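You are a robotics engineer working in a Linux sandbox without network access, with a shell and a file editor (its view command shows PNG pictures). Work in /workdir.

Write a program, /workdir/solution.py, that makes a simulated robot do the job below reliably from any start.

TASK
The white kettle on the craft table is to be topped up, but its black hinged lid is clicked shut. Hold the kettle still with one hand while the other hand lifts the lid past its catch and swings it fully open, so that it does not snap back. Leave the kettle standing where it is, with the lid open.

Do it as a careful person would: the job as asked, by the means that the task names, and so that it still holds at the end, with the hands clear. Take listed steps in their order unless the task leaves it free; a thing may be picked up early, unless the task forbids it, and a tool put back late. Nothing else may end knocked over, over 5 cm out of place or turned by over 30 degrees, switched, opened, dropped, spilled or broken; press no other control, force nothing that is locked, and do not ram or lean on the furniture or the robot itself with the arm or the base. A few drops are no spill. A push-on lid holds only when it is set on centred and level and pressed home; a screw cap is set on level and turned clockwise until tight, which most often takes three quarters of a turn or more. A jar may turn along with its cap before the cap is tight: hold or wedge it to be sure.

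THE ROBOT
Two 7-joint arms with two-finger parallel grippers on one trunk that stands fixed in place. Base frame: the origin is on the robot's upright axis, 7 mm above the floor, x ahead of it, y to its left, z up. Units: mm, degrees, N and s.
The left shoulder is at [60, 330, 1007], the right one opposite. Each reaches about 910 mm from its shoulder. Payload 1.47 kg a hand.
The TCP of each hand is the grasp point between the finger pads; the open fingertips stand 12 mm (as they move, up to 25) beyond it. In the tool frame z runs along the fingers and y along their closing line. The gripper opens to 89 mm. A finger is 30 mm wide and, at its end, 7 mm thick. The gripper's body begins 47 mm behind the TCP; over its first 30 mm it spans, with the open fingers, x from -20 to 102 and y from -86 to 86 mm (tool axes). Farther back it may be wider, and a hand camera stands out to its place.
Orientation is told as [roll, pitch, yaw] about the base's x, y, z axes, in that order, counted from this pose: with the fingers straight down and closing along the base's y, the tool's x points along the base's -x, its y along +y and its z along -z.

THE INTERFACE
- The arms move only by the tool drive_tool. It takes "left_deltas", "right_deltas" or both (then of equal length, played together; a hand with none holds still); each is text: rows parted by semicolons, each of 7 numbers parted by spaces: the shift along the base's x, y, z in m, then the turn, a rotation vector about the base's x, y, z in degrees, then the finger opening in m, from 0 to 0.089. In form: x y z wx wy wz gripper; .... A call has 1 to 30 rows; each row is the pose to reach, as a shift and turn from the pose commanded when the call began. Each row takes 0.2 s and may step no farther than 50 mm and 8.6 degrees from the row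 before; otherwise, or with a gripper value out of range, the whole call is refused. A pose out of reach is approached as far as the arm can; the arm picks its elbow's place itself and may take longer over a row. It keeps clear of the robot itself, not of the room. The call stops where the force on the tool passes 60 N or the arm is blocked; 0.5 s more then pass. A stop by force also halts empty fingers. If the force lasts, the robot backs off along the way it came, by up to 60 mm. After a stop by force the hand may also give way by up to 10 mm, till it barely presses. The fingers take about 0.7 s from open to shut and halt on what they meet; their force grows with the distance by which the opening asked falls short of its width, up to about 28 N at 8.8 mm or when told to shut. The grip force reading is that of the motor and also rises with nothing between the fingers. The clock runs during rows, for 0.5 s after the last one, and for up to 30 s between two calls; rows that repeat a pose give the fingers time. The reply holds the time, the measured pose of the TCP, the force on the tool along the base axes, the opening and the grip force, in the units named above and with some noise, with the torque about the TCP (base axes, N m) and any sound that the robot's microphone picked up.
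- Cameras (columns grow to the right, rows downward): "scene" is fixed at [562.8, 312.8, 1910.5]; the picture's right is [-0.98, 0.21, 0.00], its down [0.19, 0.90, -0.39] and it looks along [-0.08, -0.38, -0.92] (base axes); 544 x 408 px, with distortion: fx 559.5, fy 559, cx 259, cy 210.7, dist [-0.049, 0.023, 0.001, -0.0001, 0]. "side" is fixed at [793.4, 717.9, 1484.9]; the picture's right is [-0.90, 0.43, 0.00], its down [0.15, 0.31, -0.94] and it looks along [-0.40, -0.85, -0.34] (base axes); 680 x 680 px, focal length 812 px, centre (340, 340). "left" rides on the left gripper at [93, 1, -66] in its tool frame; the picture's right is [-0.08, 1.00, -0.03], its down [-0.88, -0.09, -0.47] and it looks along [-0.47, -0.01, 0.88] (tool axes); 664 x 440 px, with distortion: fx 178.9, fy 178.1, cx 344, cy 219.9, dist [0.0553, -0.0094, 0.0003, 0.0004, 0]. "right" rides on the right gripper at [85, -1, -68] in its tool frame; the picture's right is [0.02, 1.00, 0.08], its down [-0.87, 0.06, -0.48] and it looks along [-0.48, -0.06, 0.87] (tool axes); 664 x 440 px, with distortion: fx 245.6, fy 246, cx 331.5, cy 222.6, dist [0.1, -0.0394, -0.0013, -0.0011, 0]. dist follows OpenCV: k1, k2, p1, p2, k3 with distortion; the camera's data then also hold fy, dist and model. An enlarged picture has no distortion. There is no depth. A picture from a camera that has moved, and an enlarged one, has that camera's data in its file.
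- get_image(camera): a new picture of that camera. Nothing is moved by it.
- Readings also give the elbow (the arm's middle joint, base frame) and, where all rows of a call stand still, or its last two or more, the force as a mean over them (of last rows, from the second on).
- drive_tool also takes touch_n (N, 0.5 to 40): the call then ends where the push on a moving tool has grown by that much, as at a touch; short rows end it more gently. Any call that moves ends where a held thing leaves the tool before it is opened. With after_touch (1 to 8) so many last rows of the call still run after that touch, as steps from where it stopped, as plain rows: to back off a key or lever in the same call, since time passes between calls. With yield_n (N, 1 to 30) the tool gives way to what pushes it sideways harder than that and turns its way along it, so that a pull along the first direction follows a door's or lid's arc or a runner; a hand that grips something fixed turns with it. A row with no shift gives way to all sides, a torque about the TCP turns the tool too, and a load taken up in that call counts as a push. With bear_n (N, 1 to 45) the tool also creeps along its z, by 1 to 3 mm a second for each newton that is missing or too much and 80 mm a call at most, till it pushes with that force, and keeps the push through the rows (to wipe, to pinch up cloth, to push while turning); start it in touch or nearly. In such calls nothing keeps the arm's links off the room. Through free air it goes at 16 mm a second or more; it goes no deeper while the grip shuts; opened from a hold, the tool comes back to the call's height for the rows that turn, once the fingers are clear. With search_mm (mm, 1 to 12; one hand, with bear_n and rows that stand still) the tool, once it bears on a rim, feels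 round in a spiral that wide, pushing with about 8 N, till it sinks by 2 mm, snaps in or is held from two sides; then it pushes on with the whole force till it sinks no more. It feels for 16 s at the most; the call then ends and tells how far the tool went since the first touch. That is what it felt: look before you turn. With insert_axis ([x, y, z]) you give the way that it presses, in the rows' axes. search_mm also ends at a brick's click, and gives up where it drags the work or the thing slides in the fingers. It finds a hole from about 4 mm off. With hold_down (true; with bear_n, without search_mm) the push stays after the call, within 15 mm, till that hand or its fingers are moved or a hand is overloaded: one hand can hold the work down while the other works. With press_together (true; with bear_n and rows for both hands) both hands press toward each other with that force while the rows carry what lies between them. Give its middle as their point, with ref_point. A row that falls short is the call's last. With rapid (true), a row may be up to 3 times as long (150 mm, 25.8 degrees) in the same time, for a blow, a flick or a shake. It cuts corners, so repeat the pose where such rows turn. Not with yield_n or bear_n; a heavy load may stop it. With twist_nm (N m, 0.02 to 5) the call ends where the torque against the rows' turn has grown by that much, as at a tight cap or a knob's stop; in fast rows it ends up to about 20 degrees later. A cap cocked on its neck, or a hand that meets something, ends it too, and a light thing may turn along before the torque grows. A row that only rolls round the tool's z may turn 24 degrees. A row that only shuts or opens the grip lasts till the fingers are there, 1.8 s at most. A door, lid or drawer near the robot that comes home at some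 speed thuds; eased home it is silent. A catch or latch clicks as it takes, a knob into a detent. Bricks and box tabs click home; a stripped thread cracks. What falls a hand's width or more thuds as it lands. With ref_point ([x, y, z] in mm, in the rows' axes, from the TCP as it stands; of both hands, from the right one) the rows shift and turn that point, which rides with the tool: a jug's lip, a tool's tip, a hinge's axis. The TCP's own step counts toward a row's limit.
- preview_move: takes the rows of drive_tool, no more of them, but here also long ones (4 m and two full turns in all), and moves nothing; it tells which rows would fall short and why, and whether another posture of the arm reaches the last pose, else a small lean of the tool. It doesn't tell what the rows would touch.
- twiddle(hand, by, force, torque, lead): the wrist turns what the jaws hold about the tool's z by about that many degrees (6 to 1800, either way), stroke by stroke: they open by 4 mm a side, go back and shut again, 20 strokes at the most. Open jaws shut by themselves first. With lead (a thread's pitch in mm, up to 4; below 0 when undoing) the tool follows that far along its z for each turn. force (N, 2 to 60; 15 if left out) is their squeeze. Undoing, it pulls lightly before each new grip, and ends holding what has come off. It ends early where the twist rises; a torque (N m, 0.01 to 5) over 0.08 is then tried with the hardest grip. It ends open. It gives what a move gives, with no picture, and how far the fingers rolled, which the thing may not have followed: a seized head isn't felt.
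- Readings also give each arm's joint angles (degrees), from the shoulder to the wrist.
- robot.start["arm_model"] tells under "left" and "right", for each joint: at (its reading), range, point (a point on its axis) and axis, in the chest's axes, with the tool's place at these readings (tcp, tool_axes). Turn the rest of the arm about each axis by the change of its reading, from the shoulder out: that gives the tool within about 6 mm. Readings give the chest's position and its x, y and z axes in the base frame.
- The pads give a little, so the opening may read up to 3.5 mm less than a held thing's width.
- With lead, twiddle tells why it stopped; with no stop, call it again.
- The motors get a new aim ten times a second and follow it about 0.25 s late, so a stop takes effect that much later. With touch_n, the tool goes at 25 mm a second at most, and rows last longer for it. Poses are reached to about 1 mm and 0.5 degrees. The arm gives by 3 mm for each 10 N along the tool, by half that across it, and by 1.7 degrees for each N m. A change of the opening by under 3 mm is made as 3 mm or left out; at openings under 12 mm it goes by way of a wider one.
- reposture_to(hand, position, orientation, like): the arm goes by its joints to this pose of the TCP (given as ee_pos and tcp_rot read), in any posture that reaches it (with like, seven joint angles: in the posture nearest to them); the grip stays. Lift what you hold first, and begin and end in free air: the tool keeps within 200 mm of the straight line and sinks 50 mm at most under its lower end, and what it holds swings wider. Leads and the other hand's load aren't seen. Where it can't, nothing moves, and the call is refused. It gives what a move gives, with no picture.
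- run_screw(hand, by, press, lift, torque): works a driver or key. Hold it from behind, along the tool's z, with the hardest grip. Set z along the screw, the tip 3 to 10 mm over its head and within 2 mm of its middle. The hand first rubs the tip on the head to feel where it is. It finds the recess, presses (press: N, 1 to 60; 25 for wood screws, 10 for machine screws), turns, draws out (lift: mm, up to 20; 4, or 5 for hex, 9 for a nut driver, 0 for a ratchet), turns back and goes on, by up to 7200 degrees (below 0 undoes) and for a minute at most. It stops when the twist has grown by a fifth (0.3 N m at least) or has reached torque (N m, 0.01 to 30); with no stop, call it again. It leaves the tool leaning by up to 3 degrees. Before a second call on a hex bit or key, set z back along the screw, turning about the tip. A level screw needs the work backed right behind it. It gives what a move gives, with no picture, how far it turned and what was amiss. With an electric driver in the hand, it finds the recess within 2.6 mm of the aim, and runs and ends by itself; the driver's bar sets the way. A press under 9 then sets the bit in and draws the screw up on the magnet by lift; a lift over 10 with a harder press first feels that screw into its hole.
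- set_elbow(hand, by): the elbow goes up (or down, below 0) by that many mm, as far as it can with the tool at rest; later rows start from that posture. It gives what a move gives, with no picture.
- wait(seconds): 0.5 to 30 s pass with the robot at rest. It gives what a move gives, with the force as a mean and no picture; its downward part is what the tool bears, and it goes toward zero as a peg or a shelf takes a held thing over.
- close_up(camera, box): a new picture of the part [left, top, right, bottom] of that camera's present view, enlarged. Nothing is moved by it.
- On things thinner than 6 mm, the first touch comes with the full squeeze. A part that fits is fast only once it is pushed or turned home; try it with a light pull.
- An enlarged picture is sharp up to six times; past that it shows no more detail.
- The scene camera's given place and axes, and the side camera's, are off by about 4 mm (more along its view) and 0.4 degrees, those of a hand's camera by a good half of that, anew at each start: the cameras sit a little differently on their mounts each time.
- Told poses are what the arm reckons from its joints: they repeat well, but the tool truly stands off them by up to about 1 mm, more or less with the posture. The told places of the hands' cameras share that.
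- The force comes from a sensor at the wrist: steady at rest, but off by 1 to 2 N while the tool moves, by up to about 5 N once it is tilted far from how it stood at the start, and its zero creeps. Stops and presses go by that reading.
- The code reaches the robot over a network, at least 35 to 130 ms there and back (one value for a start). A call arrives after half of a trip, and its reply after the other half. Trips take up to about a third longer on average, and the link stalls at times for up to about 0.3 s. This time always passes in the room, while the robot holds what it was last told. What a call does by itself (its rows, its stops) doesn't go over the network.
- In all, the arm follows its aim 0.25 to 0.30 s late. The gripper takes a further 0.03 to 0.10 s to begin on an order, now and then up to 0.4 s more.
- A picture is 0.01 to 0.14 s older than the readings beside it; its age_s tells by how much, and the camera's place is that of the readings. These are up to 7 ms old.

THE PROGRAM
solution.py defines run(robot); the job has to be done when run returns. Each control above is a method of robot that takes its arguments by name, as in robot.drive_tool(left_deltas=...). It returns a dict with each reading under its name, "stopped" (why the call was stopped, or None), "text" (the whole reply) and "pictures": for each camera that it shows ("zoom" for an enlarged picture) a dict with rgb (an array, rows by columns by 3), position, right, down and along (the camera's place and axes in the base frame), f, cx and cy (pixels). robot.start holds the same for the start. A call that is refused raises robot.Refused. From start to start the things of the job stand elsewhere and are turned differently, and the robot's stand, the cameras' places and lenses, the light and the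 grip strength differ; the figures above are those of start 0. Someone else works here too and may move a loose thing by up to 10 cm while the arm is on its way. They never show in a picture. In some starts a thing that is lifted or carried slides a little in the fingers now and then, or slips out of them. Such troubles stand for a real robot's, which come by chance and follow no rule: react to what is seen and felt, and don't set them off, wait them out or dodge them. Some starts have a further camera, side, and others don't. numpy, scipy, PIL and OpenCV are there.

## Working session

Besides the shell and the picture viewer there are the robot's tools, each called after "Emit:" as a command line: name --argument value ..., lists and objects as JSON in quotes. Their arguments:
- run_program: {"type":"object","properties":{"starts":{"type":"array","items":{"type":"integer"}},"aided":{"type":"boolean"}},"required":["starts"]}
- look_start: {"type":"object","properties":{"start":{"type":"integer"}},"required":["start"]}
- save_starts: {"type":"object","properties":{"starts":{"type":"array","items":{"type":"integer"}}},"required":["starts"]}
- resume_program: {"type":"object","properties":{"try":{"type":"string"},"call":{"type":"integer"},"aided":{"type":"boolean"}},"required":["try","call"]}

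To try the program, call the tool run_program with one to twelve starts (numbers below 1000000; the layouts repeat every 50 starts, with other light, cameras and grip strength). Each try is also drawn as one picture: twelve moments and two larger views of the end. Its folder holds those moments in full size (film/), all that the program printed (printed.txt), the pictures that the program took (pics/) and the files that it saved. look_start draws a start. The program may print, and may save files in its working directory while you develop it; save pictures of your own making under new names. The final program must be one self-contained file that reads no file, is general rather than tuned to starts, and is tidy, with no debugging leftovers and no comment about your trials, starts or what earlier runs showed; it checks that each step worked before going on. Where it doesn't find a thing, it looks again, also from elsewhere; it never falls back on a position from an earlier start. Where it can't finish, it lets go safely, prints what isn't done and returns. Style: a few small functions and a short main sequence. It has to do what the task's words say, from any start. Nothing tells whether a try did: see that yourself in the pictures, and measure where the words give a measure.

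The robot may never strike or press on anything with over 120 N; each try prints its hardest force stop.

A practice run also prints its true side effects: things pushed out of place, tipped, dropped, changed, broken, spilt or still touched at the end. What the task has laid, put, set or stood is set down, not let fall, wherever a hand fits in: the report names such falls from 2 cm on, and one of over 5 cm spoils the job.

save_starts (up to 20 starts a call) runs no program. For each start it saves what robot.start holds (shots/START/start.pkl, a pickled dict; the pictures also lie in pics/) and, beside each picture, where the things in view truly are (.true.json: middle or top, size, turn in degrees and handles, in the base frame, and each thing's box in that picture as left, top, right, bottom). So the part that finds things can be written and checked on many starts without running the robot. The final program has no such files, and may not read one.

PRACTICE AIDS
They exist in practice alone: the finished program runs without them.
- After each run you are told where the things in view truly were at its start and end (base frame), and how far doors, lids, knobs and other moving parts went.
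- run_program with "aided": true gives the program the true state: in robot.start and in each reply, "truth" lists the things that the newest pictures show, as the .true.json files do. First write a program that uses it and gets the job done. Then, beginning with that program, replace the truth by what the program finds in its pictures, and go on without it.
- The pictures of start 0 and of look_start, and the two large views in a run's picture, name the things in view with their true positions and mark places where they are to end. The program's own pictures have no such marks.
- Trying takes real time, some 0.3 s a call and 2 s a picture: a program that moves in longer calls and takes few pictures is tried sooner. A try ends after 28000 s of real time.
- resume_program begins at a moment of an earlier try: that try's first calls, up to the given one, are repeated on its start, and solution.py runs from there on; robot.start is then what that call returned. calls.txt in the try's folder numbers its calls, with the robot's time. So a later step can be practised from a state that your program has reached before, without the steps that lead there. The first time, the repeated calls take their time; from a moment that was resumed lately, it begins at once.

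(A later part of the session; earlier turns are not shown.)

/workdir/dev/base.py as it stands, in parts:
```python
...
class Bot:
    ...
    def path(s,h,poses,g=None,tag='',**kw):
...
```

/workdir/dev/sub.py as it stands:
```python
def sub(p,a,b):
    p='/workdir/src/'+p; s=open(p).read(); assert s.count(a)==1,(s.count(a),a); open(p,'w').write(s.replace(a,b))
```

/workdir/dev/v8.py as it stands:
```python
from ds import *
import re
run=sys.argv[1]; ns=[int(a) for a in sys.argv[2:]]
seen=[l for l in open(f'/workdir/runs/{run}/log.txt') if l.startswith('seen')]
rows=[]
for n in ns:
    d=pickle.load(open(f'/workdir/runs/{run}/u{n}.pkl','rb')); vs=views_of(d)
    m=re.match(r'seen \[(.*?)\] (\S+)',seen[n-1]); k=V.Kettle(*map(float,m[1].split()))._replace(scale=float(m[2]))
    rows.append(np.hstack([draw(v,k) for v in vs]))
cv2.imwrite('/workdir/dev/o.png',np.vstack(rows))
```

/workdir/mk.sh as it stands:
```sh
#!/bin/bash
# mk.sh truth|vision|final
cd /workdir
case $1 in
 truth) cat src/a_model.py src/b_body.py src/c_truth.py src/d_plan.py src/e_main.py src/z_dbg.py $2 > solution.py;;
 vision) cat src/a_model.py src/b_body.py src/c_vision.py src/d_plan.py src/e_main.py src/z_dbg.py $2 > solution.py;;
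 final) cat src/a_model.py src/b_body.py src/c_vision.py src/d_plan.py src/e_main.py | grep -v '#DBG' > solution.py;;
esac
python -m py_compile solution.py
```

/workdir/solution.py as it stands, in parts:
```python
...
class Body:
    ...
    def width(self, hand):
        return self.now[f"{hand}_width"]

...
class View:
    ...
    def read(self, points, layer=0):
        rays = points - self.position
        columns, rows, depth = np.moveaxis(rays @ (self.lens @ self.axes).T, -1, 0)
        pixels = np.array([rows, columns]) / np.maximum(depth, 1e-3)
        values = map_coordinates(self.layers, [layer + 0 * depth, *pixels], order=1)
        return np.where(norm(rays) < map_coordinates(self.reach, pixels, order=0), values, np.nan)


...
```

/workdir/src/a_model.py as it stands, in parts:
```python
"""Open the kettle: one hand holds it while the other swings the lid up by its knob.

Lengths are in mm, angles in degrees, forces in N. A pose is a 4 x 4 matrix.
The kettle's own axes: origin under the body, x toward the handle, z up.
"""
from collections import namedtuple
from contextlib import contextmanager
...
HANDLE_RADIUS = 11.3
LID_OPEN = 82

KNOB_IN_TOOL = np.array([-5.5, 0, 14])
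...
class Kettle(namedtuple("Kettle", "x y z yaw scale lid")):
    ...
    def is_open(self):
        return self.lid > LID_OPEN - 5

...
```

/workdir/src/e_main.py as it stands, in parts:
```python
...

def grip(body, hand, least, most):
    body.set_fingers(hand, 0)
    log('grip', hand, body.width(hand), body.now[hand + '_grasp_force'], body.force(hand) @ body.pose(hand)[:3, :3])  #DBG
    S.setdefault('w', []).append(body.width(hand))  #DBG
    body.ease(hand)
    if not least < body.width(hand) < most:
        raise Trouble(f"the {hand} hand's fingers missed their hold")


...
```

Emit:
run_program --starts '[155,222,223,274,227,228,229,251,259,260]'

```text
start 155: the program ran to its end; ended at 77 s after 57 calls; force stops 0; side effects: none; picture: runs/042_start155/film.png
truly, at the start (base frame, mm): kettle middle [612.0, 131.0, 908.0], turned 79.0 degrees; kettle lid middle [606.0, 105.0, 1002.0], turned to -0.0 degrees (shut 0.0, open 82.0)
truly, at the end (base frame, mm): kettle middle [612.0, 131.0, 908.0], turned 79.0 degrees; kettle lid middle [615.0, 151.0, 1056.0], turned to 82.0 degrees (shut 0.0, open 82.0); kettle switch middle [705.0, 135.0, 837.0], turned to 0.0 degrees (shut 0.0, open 14.0); wide flat glue brush middle [789.0, 116.0, 822.0], turned 80.0 degrees; short speckled paper offcut middle [844.0, 515.0, 816.0], its own corners [[891.0, 494.0, 816.0], [813.0, 537.0, 816.0], [797.0, 535.0, 816.0], [887.0, 484.0, 816.0]], 100% lying open; dark blue felt squeegee middle [867.0, -209.0, 819.0], turned -102.0 degrees; round paint brush middle [912.0, -142.0, 823.0], turned -11.0 degrees; papered cheese box lid middle [1040.0, 274.0, 830.0], turned -85.0 degrees; clear glue cup middle [969.0, 3.0, 845.0], turned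 -91.0 degrees
truly, parts that move: kettle lid turns from 0 (shut) to 82 (open) degrees: -0 at the start, -0 to 82 on the way, 82 at the end; kettle switch turns from 0 (shut) to 14 (open) degrees: 0 at the start, 0 to 0 on the way, 0 at the end
The kettle stands with its lid fully open.
{'see': [87, 88, 67, 69, 81, 83], 'pv': 2, 'plan': ['r[20 24 90][180 65 65]c30'], 'w': [8.1, 22.3], 'touch': -5.3, 'str': 42, 'tau': 0.3, 'stop': 84, 'lid': 82.3}

start 222: the program ran to its end; ended at 79 s after 59 calls; force stops 0; side effects: none; picture: runs/042_start222/film.png
truly, at the start (base frame, mm): kettle middle [668.0, 241.0, 892.0], turned 108.0 degrees; kettle lid middle [676.0, 216.0, 987.0], turned to -0.0 degrees (shut 0.0, open 82.0)
truly, at the end (base frame, mm): kettle middle [669.0, 242.0, 892.0], turned 108.0 degrees; kettle lid middle [662.0, 261.0, 1041.0], turned to 81.9 degrees (shut 0.0, open 82.0); kettle switch middle [748.0, 292.0, 821.0], turned to 0.0 degrees (shut 0.0, open 14.0); wide flat glue brush middle [908.0, 92.0, 806.0], turned 95.0 degrees; short speckled paper offcut middle [900.0, 524.0, 801.0], its own corners [[947.0, 503.0, 801.0], [869.0, 546.0, 801.0], [852.0, 544.0, 801.0], [942.0, 493.0, 801.0]], 100% lying open; clear glue cup middle [1038.0, 72.0, 830.0], turned -59.0 degrees; round paint brush middle [968.0, -133.0, 807.0], turned -11.0 degrees; dark blue felt squeegee middle [903.0, -222.0, 803.0], turned -97.0 degrees; round wooden cheese box middle [872.0, 719.0, 833.0], turned -85.0 degrees
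truly, parts that move: kettle lid turns from 0 (shut) to 82 (open) degrees: -0 at the start, -0 to 82 on the way, 81.9 at the end; kettle switch turns from 0 (shut) to 14 (open) degrees: -0 at the start, -0 to -0 on the way, 0 at the end
The kettle stands with its lid fully open.
{'see': [85, 85, 73, 71, 78, 79], 'pv': 2, 'plan': ['r[-20 24 90][165 65 65]c30'], 'w': [9.6, 22.4], 'touch': -5.0, 'str': 45, 'tau': 0.46, 'stop': 84, 'lid': 83.7}

start 223: the program ran to its end; ended at 85 s after 59 calls; force stops 0; side effects: none; picture: runs/042_start223/film.png
truly, at the start (base frame, mm): kettle middle [682.0, -239.0, 922.0], turned -173.0 degrees; kettle lid middle [709.0, -236.0, 1019.0], turned to -0.0 degrees (shut 0.0, open 82.0)
truly, at the end (base frame, mm): kettle middle [682.0, -241.0, 922.0], turned -173.0 degrees; kettle lid middle [661.0, -244.0, 1074.0], turned to 81.9 degrees (shut 0.0, open 82.0); kettle switch middle [647.0, -152.0, 849.0], turned to 0.0 degrees (shut 0.0, open 14.0)
truly, parts that move: kettle lid turns from 0 (shut) to 82 (open) degrees: -0 at the start, -0 to 82 on the way, 81.9 at the end; kettle switch turns from 0 (shut) to 14 (open) degrees: -0 at the start, -0 to -0 on the way, 0 at the end
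The kettle stands with its lid fully open.
{'see': [74, 85, 80, 82, 76, 78], 'pv': 2, 'plan': ['l[125 20 -36][165 50 95]c37'], 'w': [44.0, 22.7], 'touch': -1.8, 'str': 36, 'tau': 0.26, 'stop': 82, 'lid': 81.3}

start 274: the program ran to its end; ended at 84 s after 63 calls; force stops 0; side effects: none; picture: runs/042_start274/film.png
truly, at the start (base frame, mm): kettle middle [633.0, -122.0, 1009.0], turned -69.0 degrees; kettle lid middle [623.0, -94.0, 1115.0], turned to -0.0 degrees (shut 0.0, open 82.0)
truly, at the end (base frame, mm): kettle middle [632.0, -123.0, 1009.0], turned -69.0 degrees; kettle lid middle [641.0, -144.0, 1175.0], turned to 81.8 degrees (shut 0.0, open 82.0); kettle switch middle [546.0, -182.0, 930.0], turned to 0.0 degrees (shut 0.0, open 14.0); dark blue felt squeegee middle [894.0, -392.0, 909.0], turned -104.0 degrees; round paint brush middle [925.0, -315.0, 914.0], turned -20.0 degrees; wide flat glue brush middle [868.0, 12.0, 913.0], turned 79.0 degrees
truly, parts that move: kettle lid turns from 0 (shut) to 82 (open) degrees: -0 at the start, -0 to 82 on the way, 81.8 at the end; kettle switch turns from 0 (shut) to 14 (open) degrees: -0 at the start, -0 to -0 on the way, 0 at the end
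The kettle stands with its lid fully open.
{'see': [87, 88, 59, 58, 69, 71], 'pv': 2, 'plan': ['l[-20 24 -90][150 50 50]c31'], 'w': [10.4, 24.8], 'touch': -6.1, 'str': 36, 'tau': 2.18, 'stop': 82, 'lid': 85.0}

start 227: the program ran to its end; ended at 74 s after 56 calls; force stops 0; side effects: none; picture: runs/042_start227/film.png
truly, at the start (base frame, mm): kettle middle [658.0, 147.0, 917.0], turned -25.0 degrees; kettle lid middle [634.0, 159.0, 1014.0], turned to -0.0 degrees (shut 0.0, open 82.0)
truly, at the end (base frame, mm): kettle middle [658.0, 147.0, 917.0], turned -26.0 degrees; kettle lid middle [677.0, 138.0, 1069.0], turned to 81.9 degrees (shut 0.0, open 82.0); kettle switch middle [639.0, 53.0, 843.0], turned to 0.0 degrees (shut 0.0, open 14.0); wide flat glue brush middle [877.0, 176.0, 828.0], turned -7.0 degrees; round paint brush middle [968.0, -81.0, 829.0], turned -11.0 degrees; dark blue felt squeegee middle [959.0, -172.0, 825.0], turned -99.0 degrees; paint stir stick middle [1005.0, -9.0, 824.0], turned -121.0 degrees
truly, parts that move: kettle lid turns from 0 (shut) to 82 (open) degrees: -0 at the start, -0 to 82 on the way, 81.9 at the end; kettle switch turns from 0 (shut) to 14 (open) degrees: -0 at the start, -0 to -0 on the way, 0 at the end
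The kettle stands with its lid fully open.
{'see': [76, 85, 76, 77, 74, 81], 'pv': 2, 'plan': ['l[-20 24 -90][105 20 20]c65'], 'w': [9.6, 22.8], 'touch': -3.4, 'str': 37, 'tau': 0.27, 'stop': 80, 'lid': 81.3}

start 228: the program ran to its end; ended at 102 s after 74 calls; force stops 0; side effects: none; picture: runs/042_start228/film.png
truly, at the start (base frame, mm): kettle middle [672.0, 27.0, 934.0], turned 167.0 degrees; kettle lid middle [698.0, 20.0, 1032.0], turned to -0.0 degrees (shut 0.0, open 82.0)
truly, at the end (base frame, mm): kettle middle [667.0, 25.0, 934.0], turned 167.0 degrees; kettle lid middle [646.0, 30.0, 1088.0], turned to 82.0 degrees (shut 0.0, open 82.0); kettle switch middle [666.0, 122.0, 860.0], turned to 0.0 degrees (shut 0.0, open 14.0); wide flat glue brush middle [888.0, 52.0, 845.0], turned 82.0 degrees
truly, parts that move: kettle lid turns from 0 (shut) to 82 (open) degrees: -0 at the start, -0 to 82 on the way, 82 at the end; kettle switch turns from 0 (shut) to 14 (open) degrees: 0 at the start, 0 to 0 on the way, 0 at the end
The kettle stands with its lid fully open.
{'see': [88, 90, 80, 79, 73, 76], 'pv': 2, 'plan': ['l[115  5 -36][210 50 80]c9'], 'w': [44.0, 22.7], 'touch': -1.8, 'str': 35, 'tau': 2.4, 'stop': 90, 'lid': 81.7}

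start 229: the program ran to its end; ended at 107 s after 83 calls; force stops 0; side effects: none; picture: runs/042_start229/film.png
truly, at the start (base frame, mm): kettle middle [639.0, -49.0, 977.0], turned 90.0 degrees; kettle lid middle [638.0, -78.0, 1081.0], turned to -0.0 degrees (shut 0.0, open 82.0)
truly, at the end (base frame, mm): kettle middle [639.0, -43.0, 977.0], turned 90.0 degrees; kettle lid middle [638.0, -21.0, 1140.0], turned to 81.9 degrees (shut 0.0, open 82.0); kettle switch middle [738.0, -18.0, 899.0], turned to 0.0 degrees (shut 0.0, open 14.0); wide flat glue brush middle [821.0, 84.0, 883.0], turned -10.0 degrees
truly, parts that move: kettle lid turns from 0 (shut) to 82 (open) degrees: -0 at the start, -0 to 82 on the way, 81.9 at the end; kettle switch turns from 0 (shut) to 14 (open) degrees: -0 at the start, -0 to -0 on the way, 0 at the end
The kettle stands with its lid fully open.
{'see': [80, 82, 81, 82, 73, 74, 77], 'pv': 2, 'plan': ['l[265 20 36][315 20 20]c18'], 'w': [43.5, 24.0, 24.0], 'touch': -3.0, 'str': 36, 'tau': 2.0, 'stop': 79, 'lid': 77.9}

start 251: the program ran to its end; ended at 74 s after 53 calls; force stops 0; side effects: none; picture: runs/042_start251/film.png
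truly, at the start (base frame, mm): kettle middle [588.0, 293.0, 1023.0], turned 101.0 degrees; kettle lid middle [593.0, 264.0, 1129.0], turned to -0.0 degrees (shut 0.0, open 82.0)
truly, at the end (base frame, mm): kettle middle [588.0, 291.0, 1023.0], turned 102.0 degrees; kettle lid middle [582.0, 314.0, 1190.0], turned to 82.0 degrees (shut 0.0, open 82.0); kettle switch middle [682.0, 338.0, 942.0], turned to 0.0 degrees (shut 0.0, open 14.0); wide flat glue brush middle [846.0, 153.0, 926.0], turned 10.0 degrees; short speckled paper offcut middle [840.0, 604.0, 919.0], its own corners [[894.0, 580.0, 919.0], [805.0, 628.0, 919.0], [787.0, 625.0, 919.0], [888.0, 569.0, 919.0]], 100% lying open
truly, parts that move: kettle lid turns from 0 (shut) to 82 (open) degrees: -0 at the start, -0 to 82 on the way, 82 at the end; kettle switch turns from 0 (shut) to 14 (open) degrees: -0 at the start, -0 to -0 on the way, 0 at the end
The kettle stands with its lid fully open.
{'see': [81, 81, 52, 54, 59, 65], 'pv': 2, 'plan': ['r[-20 24 90][210 65 65]c31'], 'w': [10.5, 24.8], 'touch': -6.0, 'str': 26, 'tau': 0.19, 'stop': 82, 'lid': 84.9}

start 259: the program ran to its end; ended at 82 s after 58 calls; force stops 0; side effects: none; picture: runs/042_start259/film.png
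truly, at the start (base frame, mm): kettle middle [732.0, -197.0, 930.0], turned -92.0 degrees; kettle lid middle [734.0, -170.0, 1027.0], turned to -0.0 degrees (shut 0.0, open 82.0)
truly, at the end (base frame, mm): kettle middle [732.0, -199.0, 930.0], turned -92.0 degrees; kettle lid middle [732.0, -220.0, 1082.0], turned to 81.9 degrees (shut 0.0, open 82.0); kettle switch middle [639.0, -219.0, 857.0], turned to 0.0 degrees (shut 0.0, open 14.0); dark blue felt squeegee middle [915.0, -273.0, 838.0], turned -157.0 degrees; wide flat glue brush middle [860.0, 96.0, 842.0], turned 54.0 degrees; round paint brush middle [957.0, -192.0, 843.0], turned -15.0 degrees; heat tool switch middle [1022.0, -464.0, 890.0], slid to 0.0 (shut 0.0, open 9.0); heat tool plug middle [897.0, -651.0, 905.0], turned -179.0 degrees; craft heat tool middle [1000.0, -464.0, 860.0], turned -179.0 degrees; steel teaspoon middle [1073.0, -203.0, 904.0], turned -103.0 degrees
truly, parts that move: kettle lid turns from 0 (shut) to 82 (open) degrees: -0 at the start, -0 to 82 on the way, 81.9 at the end; kettle switch turns from 0 (shut) to 14 (open) degrees: -0 at the start, -0 to -0 on the way, 0 at the end; heat tool switch slides from 0 (shut) to 9 (open) mm: 0 at the start, 0 to 0 on the way, 0 at the end
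The kettle stands with its lid fully open.
{'see': [85, 80, 58, 64, 77, 77], 'pv': 2, 'plan': ['l[ 20 24 -90][150 50 50]c31'], 'w': [8.9, 22.7], 'touch': -3.1, 'str': 41, 'tau': 0.31, 'stop': 84, 'lid': 83.6}

start 260: the program ran to its end; ended at 82 s after 63 calls; force stops 0; side effects: none; picture: runs/042_start260/film.png
truly, at the start (base frame, mm): kettle middle [675.0, -174.0, 899.0], turned -33.0 degrees; kettle lid middle [653.0, -159.0, 993.0], turned to -0.0 degrees (shut 0.0, open 82.0)
truly, at the end (base frame, mm): kettle middle [676.0, -174.0, 899.0], turned -32.0 degrees; kettle lid middle [693.0, -184.0, 1047.0], turned to 81.7 degrees (shut 0.0, open 82.0); kettle switch middle [647.0, -262.0, 828.0], turned to 0.0 degrees (shut 0.0, open 14.0); dark blue felt squeegee middle [908.0, -303.0, 809.0], turned -97.0 degrees; round paint brush middle [964.0, -230.0, 814.0], turned -14.0 degrees; heat tool switch middle [1034.0, -492.0, 860.0], slid to 0.0 (shut 0.0, open 8.0); craft heat tool middle [1013.0, -493.0, 831.0], turned -178.0 degrees
truly, parts that move: kettle lid turns from 0 (shut) to 82 (open) degrees: -0 at the start, -0 to 82 on the way, 81.7 at the end; kettle switch turns from 0 (shut) to 14 (open) degrees: -0 at the start, -0 to -0 on the way, 0 at the end; heat tool switch slides from 0 (shut) to 8 (open) mm: 0 at the start, 0 to 0 on the way, 0 at the end
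The kettle stands with its lid fully open.
{'see': [85, 84, 81, 81, 77, 79], 'pv': 2, 'plan': ['l[-20 24 -90][105 20 20]c50'], 'w': [9.9, 22.1], 'touch': -3.9, 'str': 39, 'tau': 2.17, 'stop': 84, 'lid': 79.6}
```

```bash
cd /workdir && for r in 228 229; do echo == $r; grep -E '^ u' runs/042_start$r/log.txt | tail -3 | cut -c1-200;  grep -E '^(seen| s|grip)' runs/042_start$r/log.txt | tail -n +3| cut -c1-200; done
```

```text
== 228
 u [ 3.1 -4.5 25.5] -6.9 [1.7 4.6] [ 0.1  1.5 31.6] ang 3.7 push 31.1 H [  5.6 -17.3] [0.6 1.5] [  0.2  -1.5 -21.8] 22.7 42.9
 u [ 3.1 -5.2 28.2] -7.8 [1.4 4.8] [-0.2  0.1 34. ] ang 3.7 push 31.7 H [  5.5 -20.1] [0.4 1.6] [ -1.5  -0.7 -27.1] 22.7 42.9
 u [ 3.2 -5.2 30.9] -8.7 [ 8.5 33.4] [-13.2  -5.4   7.7] ang 23.9 push 1.8 H [  6.2 -21.4] [-3.   5.4] [  9.   -1.7 -29.9] 22.4 43.5
seen [700.1  18.3 837.7 167.    0.9   0. ] 0.9216006473130799 [81.5 91.5 67.4  0. ] [53.3 91.5 61.7 17.5]
grip left 44.0 26.0 [ 0.1 -0.4  0.1]
seen [699.7  18.6 837.4 167.3   0.9   0. ] 0.9221781854474419 [84.9 78.8 72.2  0. ] [63.2 78.9 71.2 12.8]
grip right 22.7 28.2 [-0.   2.5 -1. ]
 s 29 -0.2 [-3.1 -0.3 -2.8] [0. 0. 0.] [-2.2 -2.6 -8.1] 22.7
 s 41 1.2 [ 1.6  2.9 -2.1] [-0.  0. -0.] [-5.5 -2.3 -6.6] 22.7
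 s 53 0.2 [ 2.6  0.  -0.7] [-0.  0. -0.] [-3.6 -1.5 -1.1] 22.7
 s 65 1.5 [3.6 0.5 1. ] [-0.  0. -0.] [-5.1 -1.4 -2.1] 22.7
 s 74 0.4 [4.4 2.1 1.4] [ 0.  -0.   0.2] [-8.4 -1.5 -5.5] 22.7
 s 76 1.4 [3.  0.6 1.1] [-0.   0.   0.7] [-7.5 -1.8 -4.5] 22.7
 s 78 0.6 [3.1 1.9 1.2] [-0.   0.   0.8] [-6.5 -1.9 -3.4] 22.7
 s 80 0.2 [ 5.1 -2.1  0.1] [-0.   0.   0.8] [-5.8 -1.8 -2.7] 22.7
 s 82 0.2 [ 2.9 -0.2  0.9] [-0.1  0.   1.6] [-8.3 -1.9 -5.1] 22.7
 s 84 -0.2 [3.7 0.1 0.4] [-0.1  0.   1.6] [-5.8 -2.7 -3.7] 22.7
 s 86 0.8 [2.6 0.  1.6] [-0.2  0.   1.9] [-7.  -2.1 -4.2] 22.7
 s 88 2.5 [3.9 1.2 3.7] [-0.2  0.   1.9] [-5.1 -1.9  0. ] 22.7
 s 90 7.8 [-0.   4.1  8.3] [-0.3  0.1  2.2] [-11.3  -3.   -6.9] 22.7
seen [696.9  18.1 837.3 167.6   0.9  81.7] 0.92298122115807 [56.3 75.6 77.7  0. ] [63.8 75.  80.5 46.7]
seen [694.9  17.7 838.  165.9   0.9  81.7] 0.9238533437376746 [47.4 84.1 67.3  0. ] [72.1 72.  85.1 65.2]
== 229
 u [ 1.5  0.7 12.4] -3.2 [2.1 0.4] [-0.5  0.5 25.9] ang 0.6 push 22.8 H [  2.3 -15.6] [ 1.4 -1.9] [  0.4  -0.3 -17.1] 24.0 41.6
 u [ 1.7  0.5 14.2] -4.0 [2.9 0.9] [-0.2 -0.2 28. ] ang 1.1 push 24.9 H [  2.1 -18. ] [ 1.3 -3.2] [ -0.8  -0.4 -18.8] 24.0 42.9
 u [ 1.8  0.6 16.2] -5.1 [ 7.9 17.9] [-6.8  2.4  6.5] ang 14.0 push 1.6 H [  2.5 -20.5] [ 0.1 -3.7] [  0.6   1.4 -22.4] 23.7 44.2
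seen [638.8 -81.  875.7  89.9   1.    0. ] 0.9799777870908305 [82.9 76.2 85.1  0. ] [59.4 75.3 86.  13.3]
grip left 43.5 23.3 [-2.8  5.   1.8]
seen [639.5 -77.6 875.7  89.1   1.    0. ] 0.9802845542782302 [84.4 77.  84.2  0. ] [47.9 70.4 80.5 23.3]
grip right 24.0 27.6 [0.4 1.3 1.7]
 s 19 0.6 [-0.7 -1.9 -4.6] [0. 0. 0.] [2.3 0.1 2.2] 24.0
 s 31 0.9 [ 0.3 -1.6 -3.3] [0. 0. 0.] [ 2.7 -0.6  2.4] 24.0
 s 43 0.4 [ 0.7 -1.6 -3.3] [0. 0. 0.] [ 2.4 -2.5  1. ] 24.0
 s 55 0.9 [ 3.2 -0.6 -2.4] [0. 0. 0.] [ 3.4 -0.9  2.8] 24.0
 s 67 0.4 [ 4.5 -0.2 -0.2] [-0.  -0.   0.1] [ 2.9 -0.1  3.6] 24.0
 s 74 0.3 [4.1 0.1 1.5] [-0.  -0.1  0.7] [0.7 2.3 3.4] 24.0
 s 76 -0.1 [3.6 0.5 1. ] [-0.  -0.1  1.1] [0.7 1.8 2.3] 24.0
 s 78 -0.1 [2.  0.4 1.1] [-0.  -0.1  1.4] [0.7 2.3 1.5] 24.0
 s 80 1.7 [ 0.2 -1.3  2.4] [-0.  -0.1  1.4] [-1.6  1.3 -0.7] 24.0
 s 82 7.4 [1.2 0.2 4.1] [-0.  -0.1  1.4] [-2.5  1.4  3.4] 24.0
seen [639.1 -78.1 876.8  89.6   1.   75.6] 0.981202253648573 [41.8 65.6 81.7  0. ] [63.6 73.1 83.6 50.6]
grip right 24.0 28.1 [ 0.6 -0.7  0.6]
 s 75 0.9 [ 0.  -2.  -0.6] [0. 0. 0.] [-1.1 -0.4 -5.5] 24.0
 s 77 2.8 [-1.3 -1.7  1.5] [0. 0. 0.] [-2.3 -0.  -6.7] 24.0
 s 79 6.6 [-0.5 -0.1  3.4] [0. 0. 0.] [-3.4  1.5 -1.6] 24.0
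seen [639.4 -77.4 877.3  89.9   1.   77.9] 0.9815911660572385 [46.2 73.  82.4  0. ] [61.7 77.7 82.1 57.1]
seen [639.5 -76.1 877.4  91.    1.   83. ] 0.9812805802061434 [49.8 75.  85.2  0. ] [70.1 76.2 85.6 40.9]
```

```bash
cd /workdir/dev && python v8.py 042_start229 5 && cp o.png o1.png && python v8.py 042_start274 5 && python -c "
import cv2,numpy as np
cv2.imwrite('o.png',np.vstack([cv2.imread('o1.png'),cv2.imread('o.png')]))"
```

```text
(no output)
```

View /workdir/dev/o.png

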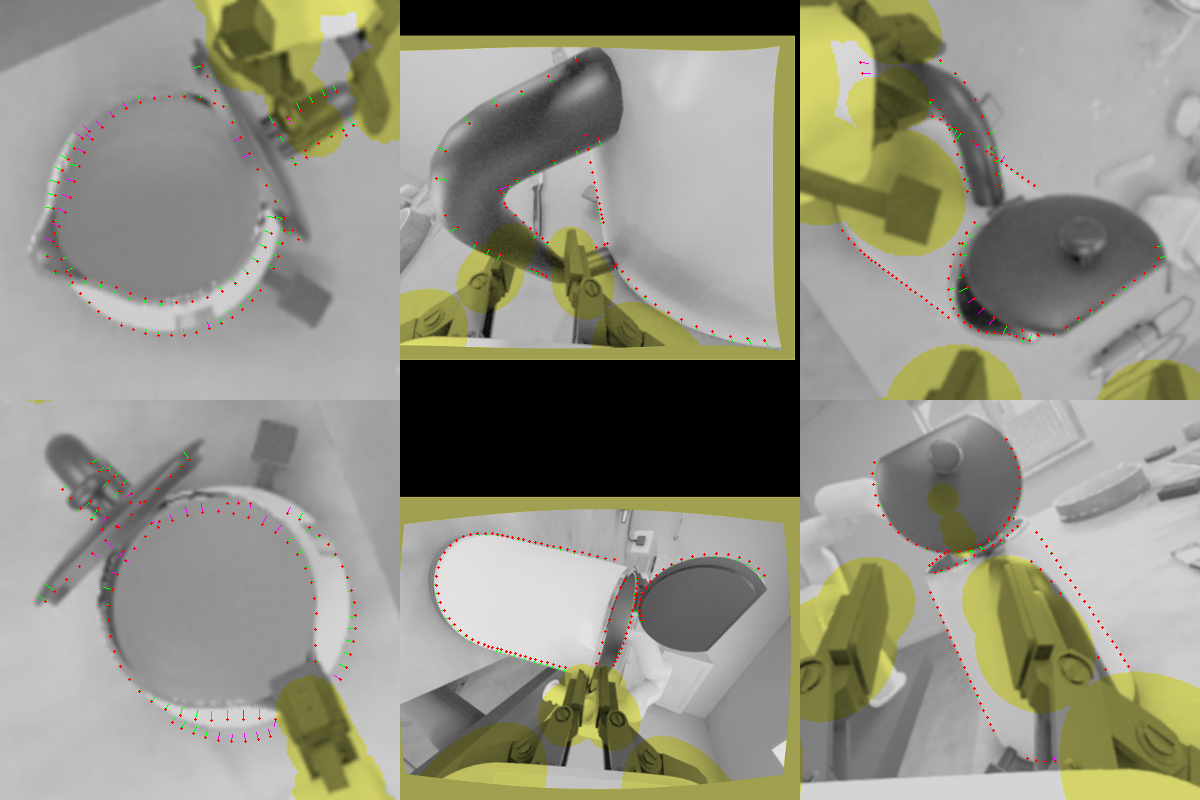

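```bash
cd /workdir && python - <<'EOF'
import sys; sys.path.insert(0,'dev')
from sub import sub
sub('a_model.py','self.lid > LID_OPEN - 5','self.lid > LID_BALANCE')
sub('a_model.py','''LID_OPEN = 82
''','''LID_BALANCE, LID_OPEN = 75, 82  # Short of its balance the lid falls shut; past it, it leans on its stop.
''')
sub('a_model.py','''"""Open the kettle: one hand holds it while the other swings the lid up by its knob.

''','''"""Open the kettle: one hand holds it while the other swings the lid up by its knob.

A model of the kettle is fitted to the edges in three cameras' pictures. The holding hand takes the handle or, where
that is out of reach, the spout's lip. The other hand pulls the knob past the catch and carries it to the lid's stop.

''')
sub('e_main.py','''def grip(body, hand, least, most):
''','''def grip(body, hand, least, most):
    """Shut the fingers, and make sure that they hold something of the expected width."""
''')
EOF
./mk.sh final && awk 'length>120{print FNR": "length}' solution.py; grep -c DBG solution.py; sed -n '/^# -* planning/,$p' solution.py
```

```text
0
# ---------------------------------------------------------------- planning

Plan = namedtuple("Plan", "holder lifter hold lift on_lip")

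# Holds are heading, dip and roll in the kettle's axes; lifts are heading, first and last dip in the lid's.
HOLDS = np.array([*((heading, dip, BAR_SKEW * np.sign(heading - 180))
                    for heading, dip in product(range(85, 280, 10), (5, 20, 35))),
                  *product(range(-30, 31, 10), (15, 24), (-90, 90))], float)
ON_LIP = abs(HOLDS[:, 2]) == 90
LIFTS = np.array([(heading, first, last) for heading, first in product(range(0, 360, 15), range(5, 66, 15))
                  for last in (-5, *range(5, 96, 15)) if -30 <= last - first <= 60], float)
SWING = (0, 30, 55, LID_OPEN)


def hold_pose(kettle, hold):
    """The pose on the handle's bar or, with the tool rolled on its side, on the spout's lip."""
    heading, dip, roll = np.transpose(hold)
    part = np.where((abs(roll) == 90)[..., None], LIP + 4 * Z, BAR)
    return kettle.frame @ shift(part * kettle.scale) @ pointing(heading, dip) @ turn(Z, roll) @ shift(-4 * Z)


def knob_pose(kettle, lift, angle, above=0, back=0):
    """The pose on the knob at this angle of the lid, or above it, or drawn back on a way that leaves the lid."""
    heading, first_dip, last_dip = np.transpose(lift)
    dip = first_dip + (last_dip - first_dip) * np.clip((angle - 10) / 60, 0, 1)  # The knob swivels between the pads.
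    away = above * Z - back * pointing(heading, np.maximum(dip - 11, 12))[..., :3, 2]
    lid = kettle.frame @ turn(Y, angle, HINGE * kettle.scale)
    return lid @ shift(KNOB * kettle.scale + away) @ pointing(heading, dip) @ shift(-KNOB_IN_TOOL)


def hold_route(kettle, hold):
    """Poses of the holding hand: higher than the kettle, before its hold, on its hold."""
    pose = hold_pose(kettle, hold)
    before = pose @ shift(-100 * Z)
    above = before.copy()
    above[..., 2, 3] = kettle.z + 300 * kettle.scale
    return [above, before, pose]


def lift_route(kettle, lift):
    """Poses of the lid hand: before the knob, on it at each angle of SWING, and drawn back."""
    on_knob = [knob_pose(kettle, lift, angle) for angle in SWING]
    return [on_knob[0] @ shift([20, 0, -90]), *on_knob, knob_pose(kettle, lift, LID_OPEN, back=125)]


def rate_routes(arm, opening, kettle, route, lid_angles):
    """The cost of each candidate's route, and the balls that its arm fills along it."""
    joints, worst, filled = arm.ELBOW_UP, 0, []
    for poses, angle in zip(route, lid_angles):
        joints, strain = arm.solve(poses, joints)
        filled.append(arm.balls(joints, opening))
        room = (kettle._replace(lid=angle).distance(filled[-1]) - RADII)[:, :-3].min(1)
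        worst = np.maximum(worst, strain + np.clip(12 - room, 0, None) ** 2)
    return worst, np.stack(filled, 1)


def rate_plans(kettle, holding_arm, lifting_arm):
    """The cost of each hold with each lift: low within reach, clear of each other, and strong at the catch."""
    heading, dip, _ = HOLDS.T
    openings = np.where(ON_LIP, LIP_OPENING, BAR_OPENING)
    holds, held = rate_routes(holding_arm, openings, kettle, hold_route(kettle, HOLDS), [0] * 3)
    holds += ON_LIP * (40 - dip + heading ** 2 / 50)
    lifts, swept = rate_routes(lifting_arm, KNOB_OPENING, kettle, lift_route(kettle, LIFTS), [0, *SWING, LID_OPEN])
    lifts += 0.3 * abs(LIFTS[:, 2] - LIFTS[:, 1]) + np.clip(20 - LIFTS[:, 1:], 0, None).sum(1) * 0.7
    gaps = [np.min([gaps_between(swept, route[-1]).min(1), *(gaps_between(swept[:, 0], balls) for balls in route)],
                   (0, 2)) for route in held]
    knob, wrist = (points - lifting_arm.points[0] for points in (kettle.place([KNOB]), swept[:, 1, len(GRIPPER)]))
    strength = np.minimum(42, 150 - 0.08 * norm(knob[:, :2]) - 0.1 * norm(wrist[:, :2])) * kettle.scale
    firmness = np.interp(abs(heading - 180), [5, 25, 45, 55], [14, 17, 32, 36])  # Held from behind, the bar pivots.
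    weakness = np.clip(35 - np.minimum(np.outer(1 + 0.08 * ON_LIP, strength), firmness[:, None]), 0, None)
    return holds[:, None] + lifts + np.clip(np.subtract(40, gaps), 0, None) ** 2 / 15 + 6 * weakness


def make_plan(body, kettle, failed):
    """The best share of the work between the hands, avoiding grips like those of failed plans."""
    shares = HANDS, HANDS[::-1]
    costs = np.array([rate_plans(kettle, *(body.arms[hand] for hand in hands)) for hands in shares])
    for plan in failed:
        costs[HANDS.index(plan.holder)] += (abs(HOLDS - plan.hold) < [65, 1, 1]) @ [[80], [20], [30]]
        costs[HANDS.index(plan.holder)] += (LIFTS == plan.lift) @ [5, 5, 10]
    for _ in range(100):
        share, i, j = np.unravel_index(costs.argmin(), costs.shape)
        plan = Plan(*shares[share], HOLDS[i], LIFTS[j], ON_LIP[i])
        if costs.min() > 500:
            break
        with_margin = [pose @ turn(Z, roll) for pose in hold_route(kettle, plan.hold) for roll in (0, -10, 10)]
        if not body.can_follow(plan.holder, with_margin):
            costs[share, i] = np.inf
        elif not body.can_follow(plan.lifter, lift_route(kettle, plan.lift)[:-1]):
            costs[share, :, j] = np.inf
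        else:
            return plan
    raise Trouble("the hands cannot both reach the kettle where it stands")

# ---------------------------------------------------------------- the job

def face(body, target):
    """Bring both hands to where their cameras see the target from two sides."""
    inward, dip = np.array(list(product(range(0, 61, 10), range(10, 51, 10)))).T
    for hand, side in zip(HANDS, (-1, 1)):
        way = target - body.arms[hand].points[0]
        heading = np.degrees(np.arctan2(way[1], way[0])) + side * inward
        poses = shift(target) @ pointing(heading, dip) @ shift([50, 0, -260])
        joints, strain = body.arms[hand].solve(poses)
        order = np.argsort(0.3 * strain + 0.2 * abs(inward - 40) + 0.3 * abs(dip - 26))
        if not any(body.take_posture(hand, poses[i], joints[i]) for i in order[:6]):
            raise Trouble(f"the {hand} hand cannot face the kettle")


def survey(body, eyes):
    """Find the kettle, if need be by looking along the table, and measure it from nearby."""
    kettle, height = eyes.find(), max(body.pose(hand)[2, 3] for hand in HANDS)
    for side in (0, 200, -200, 0):
        face(body, kettle.place([150 * Z])[0] if kettle else np.array([620, side, height - 150]))
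        if kettle and (kettle := eyes.follow(0.7)):
            return kettle
        kettle = eyes.find()
    raise Trouble("the kettle is not to be seen")


def feel_way(body, hand, pose, touch=3):
    """Move a hand slowly, and stop if it touches anything."""
    body.move({hand: pose}, rest=2, stride=4, touch_n=touch)
    if body.miss(hand, pose) > 5:
        raise Trouble(f"the {hand} hand met something on its way")


def grip(body, hand, least, most):
    """Shut the fingers, and make sure that they hold something of the expected width."""
    body.set_fingers(hand, 0)
    body.ease(hand)
    if not least < body.width(hand) < most:
        raise Trouble(f"the {hand} hand's fingers missed their hold")


def check_grips(body, plan):
    if body.width(plan.holder) < 2:
        raise Trouble("the holding hand lost the kettle")
    if body.width(plan.lifter) < 15:
        raise Slipped("the knob slipped out of the fingers")


@contextmanager
def holding(body, eyes, kettle, plan):
    """Hold the kettle; afterwards, whatever happened, let go of it and draw back."""
    hand, opening = plan.holder, LIP_OPENING if plan.on_lip else BAR_OPENING
    body.opening = {hand: opening, plan.lifter: KNOB_OPENING}
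    above, before, _ = hold_route(kettle, plan.hold)
    body.go({hand: above, plan.lifter: lift_route(kettle, plan.lift)[0]})
    feel_way(body, hand, before, touch=5)
    try:
        feel_way(body, hand, hold_pose(eyes.confirm(), plan.hold))
        grip(body, hand, *((3, 22) if plan.on_lip else (28, 62)))
        yield eyes.confirm()
    finally:
        if not body.opening[hand]:
            body.ease(hand)
            body.set_fingers(hand, opening)
        if body.move({hand: before}):
            body.move({hand: above})


def take_knob(body, kettle, plan):
    """Grip the knob as deeply as the lid allows; return the kettle where the hand has felt it."""
    hand = plan.lifter
    over, under = (knob_pose(kettle, plan.lift, kettle.lid, above) for above in (7, -10))
    body.go({hand: over @ shift(-40 * Z)})
    if kettle.lid < 20:
        body.brace(hand, plan.holder, over, pull_way(kettle, plan))
        feel_way(body, hand, over)
        body.move({hand: under}, stride=0.7, touch_n=2.5)
        body.move({hand: shift(2 * Z) @ body.pose(hand)}, rest=2)
    else:
        feel_way(body, hand, knob_pose(kettle, plan.lift, kettle.lid, 3))
    grip(body, hand, 17, 30)
    return kettle.shifted(step_between(knob_pose(kettle, plan.lift, kettle.lid), body.sent[hand])[0])


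def pull_way(kettle, plan):
    """A pull that leans toward the hinge has more leverage, but would tip a kettle held by its handle."""
    return Z + 0.25 * plan.on_lip * kettle.axes[:, 0]


def lid_felt(body, kettle, hand):
    """The lid's angle as the hand on the knob has it, and the force with which that hand opens it."""
    hinge = kettle.place([HINGE])[0]
    radius = apply(body.pose(hand), KNOB_IN_TOOL[None])[0] - hinge
    (x, _, z), (shut_x, _, shut_z) = radius @ kettle.axes, KNOB - HINGE
    angle = np.degrees(np.arctan2(z, -x) - np.arctan2(shut_z, -shut_x))
    return angle, body.moment(hand, hinge) @ kettle.axes[:, 1] / norm(radius)


def unlatch(body, kettle, plan):
    """Pull harder step by step till the catch gives, while the holder bears against the pull."""
    on_knob, on_hold = body.sent[plan.lifter], body.sent[plan.holder]
    pull, press, roll, lean = np.zeros(3), np.zeros(3), 0, 0
    for lift in np.arange(5, 48, 2.5):
        force = lift * pull_way(kettle, plan) - 2 * max(lean - 5, 0) * kettle.axes[:, 0]
        pull += np.clip(0.45 * (force - body.force(plan.lifter)), -3, 3)
        press += np.clip(0.45 * (0.25 * lift * Z - force - body.force(plan.holder)), -3, 3)
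        roll -= 0 if plan.on_lip else np.clip(0.5 + 0.4 * lean, 0, 1.2)
        if max(norm(pull), norm(press)) > 33:
            break
        body.move({plan.lifter: shift(pull) @ on_knob,
                   plan.holder: shift(press) @ turn(kettle.axes[:, 1], roll, on_hold[:3, 3]) @ on_hold})
        check_grips(body, plan)
        angle, push = lid_felt(body, kettle, plan.lifter)
        lean = (body.pose(plan.lifter) - on_knob - body.pose(plan.holder) + on_hold)[:3, 3] @ kettle.axes[:, 0]
        if body.miss(plan.holder, on_hold) > 12:
            break
        if angle > kettle.lid + 6 and push < 0.15 * lift + 2.5:
            return
        if angle > kettle.lid + 8.5:  # The knob rises under load, so it is the whole kettle that tips.
            break
    body.move({plan.lifter: on_knob, plan.holder: on_hold}, stride=4)
    raise Trouble("the catch did not give with this hold")


def swing_open(body, kettle, plan, on_hold):
    """Carry the knob round the hinge until the lid rests against its stop."""
    first = lid_felt(body, kettle, plan.lifter)[0]
    give, free = np.zeros(3), np.inf
    for angle in np.r_[np.arange(first + 5, 70, 12), np.arange(max(74, first), 98, 2)]:
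        goal = shift(give) @ knob_pose(kettle, plan.lift, angle)
        body.move({plan.lifter: goal, plan.holder: shift(-2 * Z) @ on_hold}, rest=2)
        check_grips(body, plan)
        push = lid_felt(body, kettle, plan.lifter)[1]
        if push > free + 3:
            body.move({plan.lifter: shift(give) @ knob_pose(kettle, plan.lift, angle - 2)})
            return
        if angle >= 74:
            free = min(free, push)
        radial = (kettle.frame @ turn(Y, angle))[:3, :3] @ (KNOB - HINGE) / norm(KNOB - HINGE)
        strain = body.force(plan.lifter) @ radial
        give -= 0.4 * (strain - np.clip(strain, -3, 3)) * radial
    raise Trouble("the lid's stop was not felt")


def leave_knob(body, kettle, plan):
    """Let go of the knob and draw back; return the lid's angle at which that was."""
    hand, angle = plan.lifter, kettle.lid
    if not body.opening[hand]:
        angle = np.clip(lid_felt(body, kettle, hand)[0], 0, LID_OPEN)
        body.set_fingers(hand, KNOB_OPENING)
    away = step_between(*(knob_pose(kettle, plan.lift, angle, back=back) for back in (0, 125)))[0]
    body.go({hand: shift(away) @ body.pose(hand)}, slack=80)
    return angle


def open_lid(body, eyes, kettle, plan):
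    """Work on the lid until the cameras see it stay fully open with the hand off it."""
    on_hold = body.sent[plan.holder]
    for _ in range(3):
        try:
            felt = take_knob(body, kettle, plan)
            if kettle.lid < 20:
                unlatch(body, felt, plan)
            swing_open(body, felt, plan, on_hold)
        except Slipped as slip:
            print("Trying again:", slip)
        finally:
            body.move({plan.holder: on_hold})
            left_at = leave_knob(body, kettle, plan)
        kettle = eyes.confirm()
        if kettle.is_open:
            return
        for angle in np.linspace(left_at, kettle.lid, 4)[1:]:
            body.go({plan.lifter: knob_pose(kettle, plan.lift, angle, above=20, back=90)})
    raise Trouble("the lid is not fully open")


def run(robot):
    body = Body(robot)
    eyes, failed = Eyes(body), []
    for attempt in range(5):
        plan = None
        try:
            kettle = survey(body, eyes)
            if not kettle.is_open:
                plan = make_plan(body, kettle, failed)
                with holding(body, eyes, kettle, plan) as kettle:
                    open_lid(body, eyes, kettle, plan)
            if not eyes.confirm().is_open:
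                raise Trouble("the lid did not stay open")
            print("The kettle stands with its lid fully open.")
            return
        except (Trouble, robot.Refused) as trouble:
            print("This attempt failed:", trouble)
            if plan and (attempt or not isinstance(trouble, Moved)):
                failed.append(plan)
            body.go_home()
    print("Not done: the kettle's lid was not seen to be fully open.")
```

```bash
cd /workdir && sed -i '1i\\' src/d_plan.py src/e_main.py && ./mk.sh final && grep -n -B3 '^# -----' solution.py | cut -c1-90 && python -c "import solution" && md5sum solution.py && cp solution.py final_a.py
```

```text
55-    """The knob has left the fingers."""
56-
57-
58:# ---------------------------------------------------------------- geometry
--
156-            outside(norm((points - SWITCH)[..., :2]) - 35, z - SWITCH[2] - 20)], 0)
157-
158-
159:# ---------------------------------------------------------------- the robot
--
358-
359-
360-
361:# ---------------------------------------------------------------- seeing
--
547-        raise Moved("the kettle is no longer seen where it stood")
548-
549-
550:# ---------------------------------------------------------------- planning
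--
642-    raise Trouble("the hands cannot both reach the kettle where it stands")
643-
644-
645:# ---------------------------------------------------------------- the job
b613dc1370f044e97476c76d08e11a2c  solution.py
```

```bash
cd /workdir && python - <<'EOF'
p='src/b_body.py'; s=open(p).read().rstrip('\n')+'\n'; open(p,'w').write(s)
EOF
./mk.sh final && python - <<'EOF'
s=open('/workdir/solution.py').read()
print('\n\n\n\n' in s, 'DBG' in s, 'truth' in s, len(s.split('\n')), max(map(len,s.split('\n'))))
import solution
EOF
cp solution.py final_a.py; md5sum solution.py
```

```text
False False False 842 119
3f540aab0b9cb202f5164e3ec9a322f4  solution.py
```

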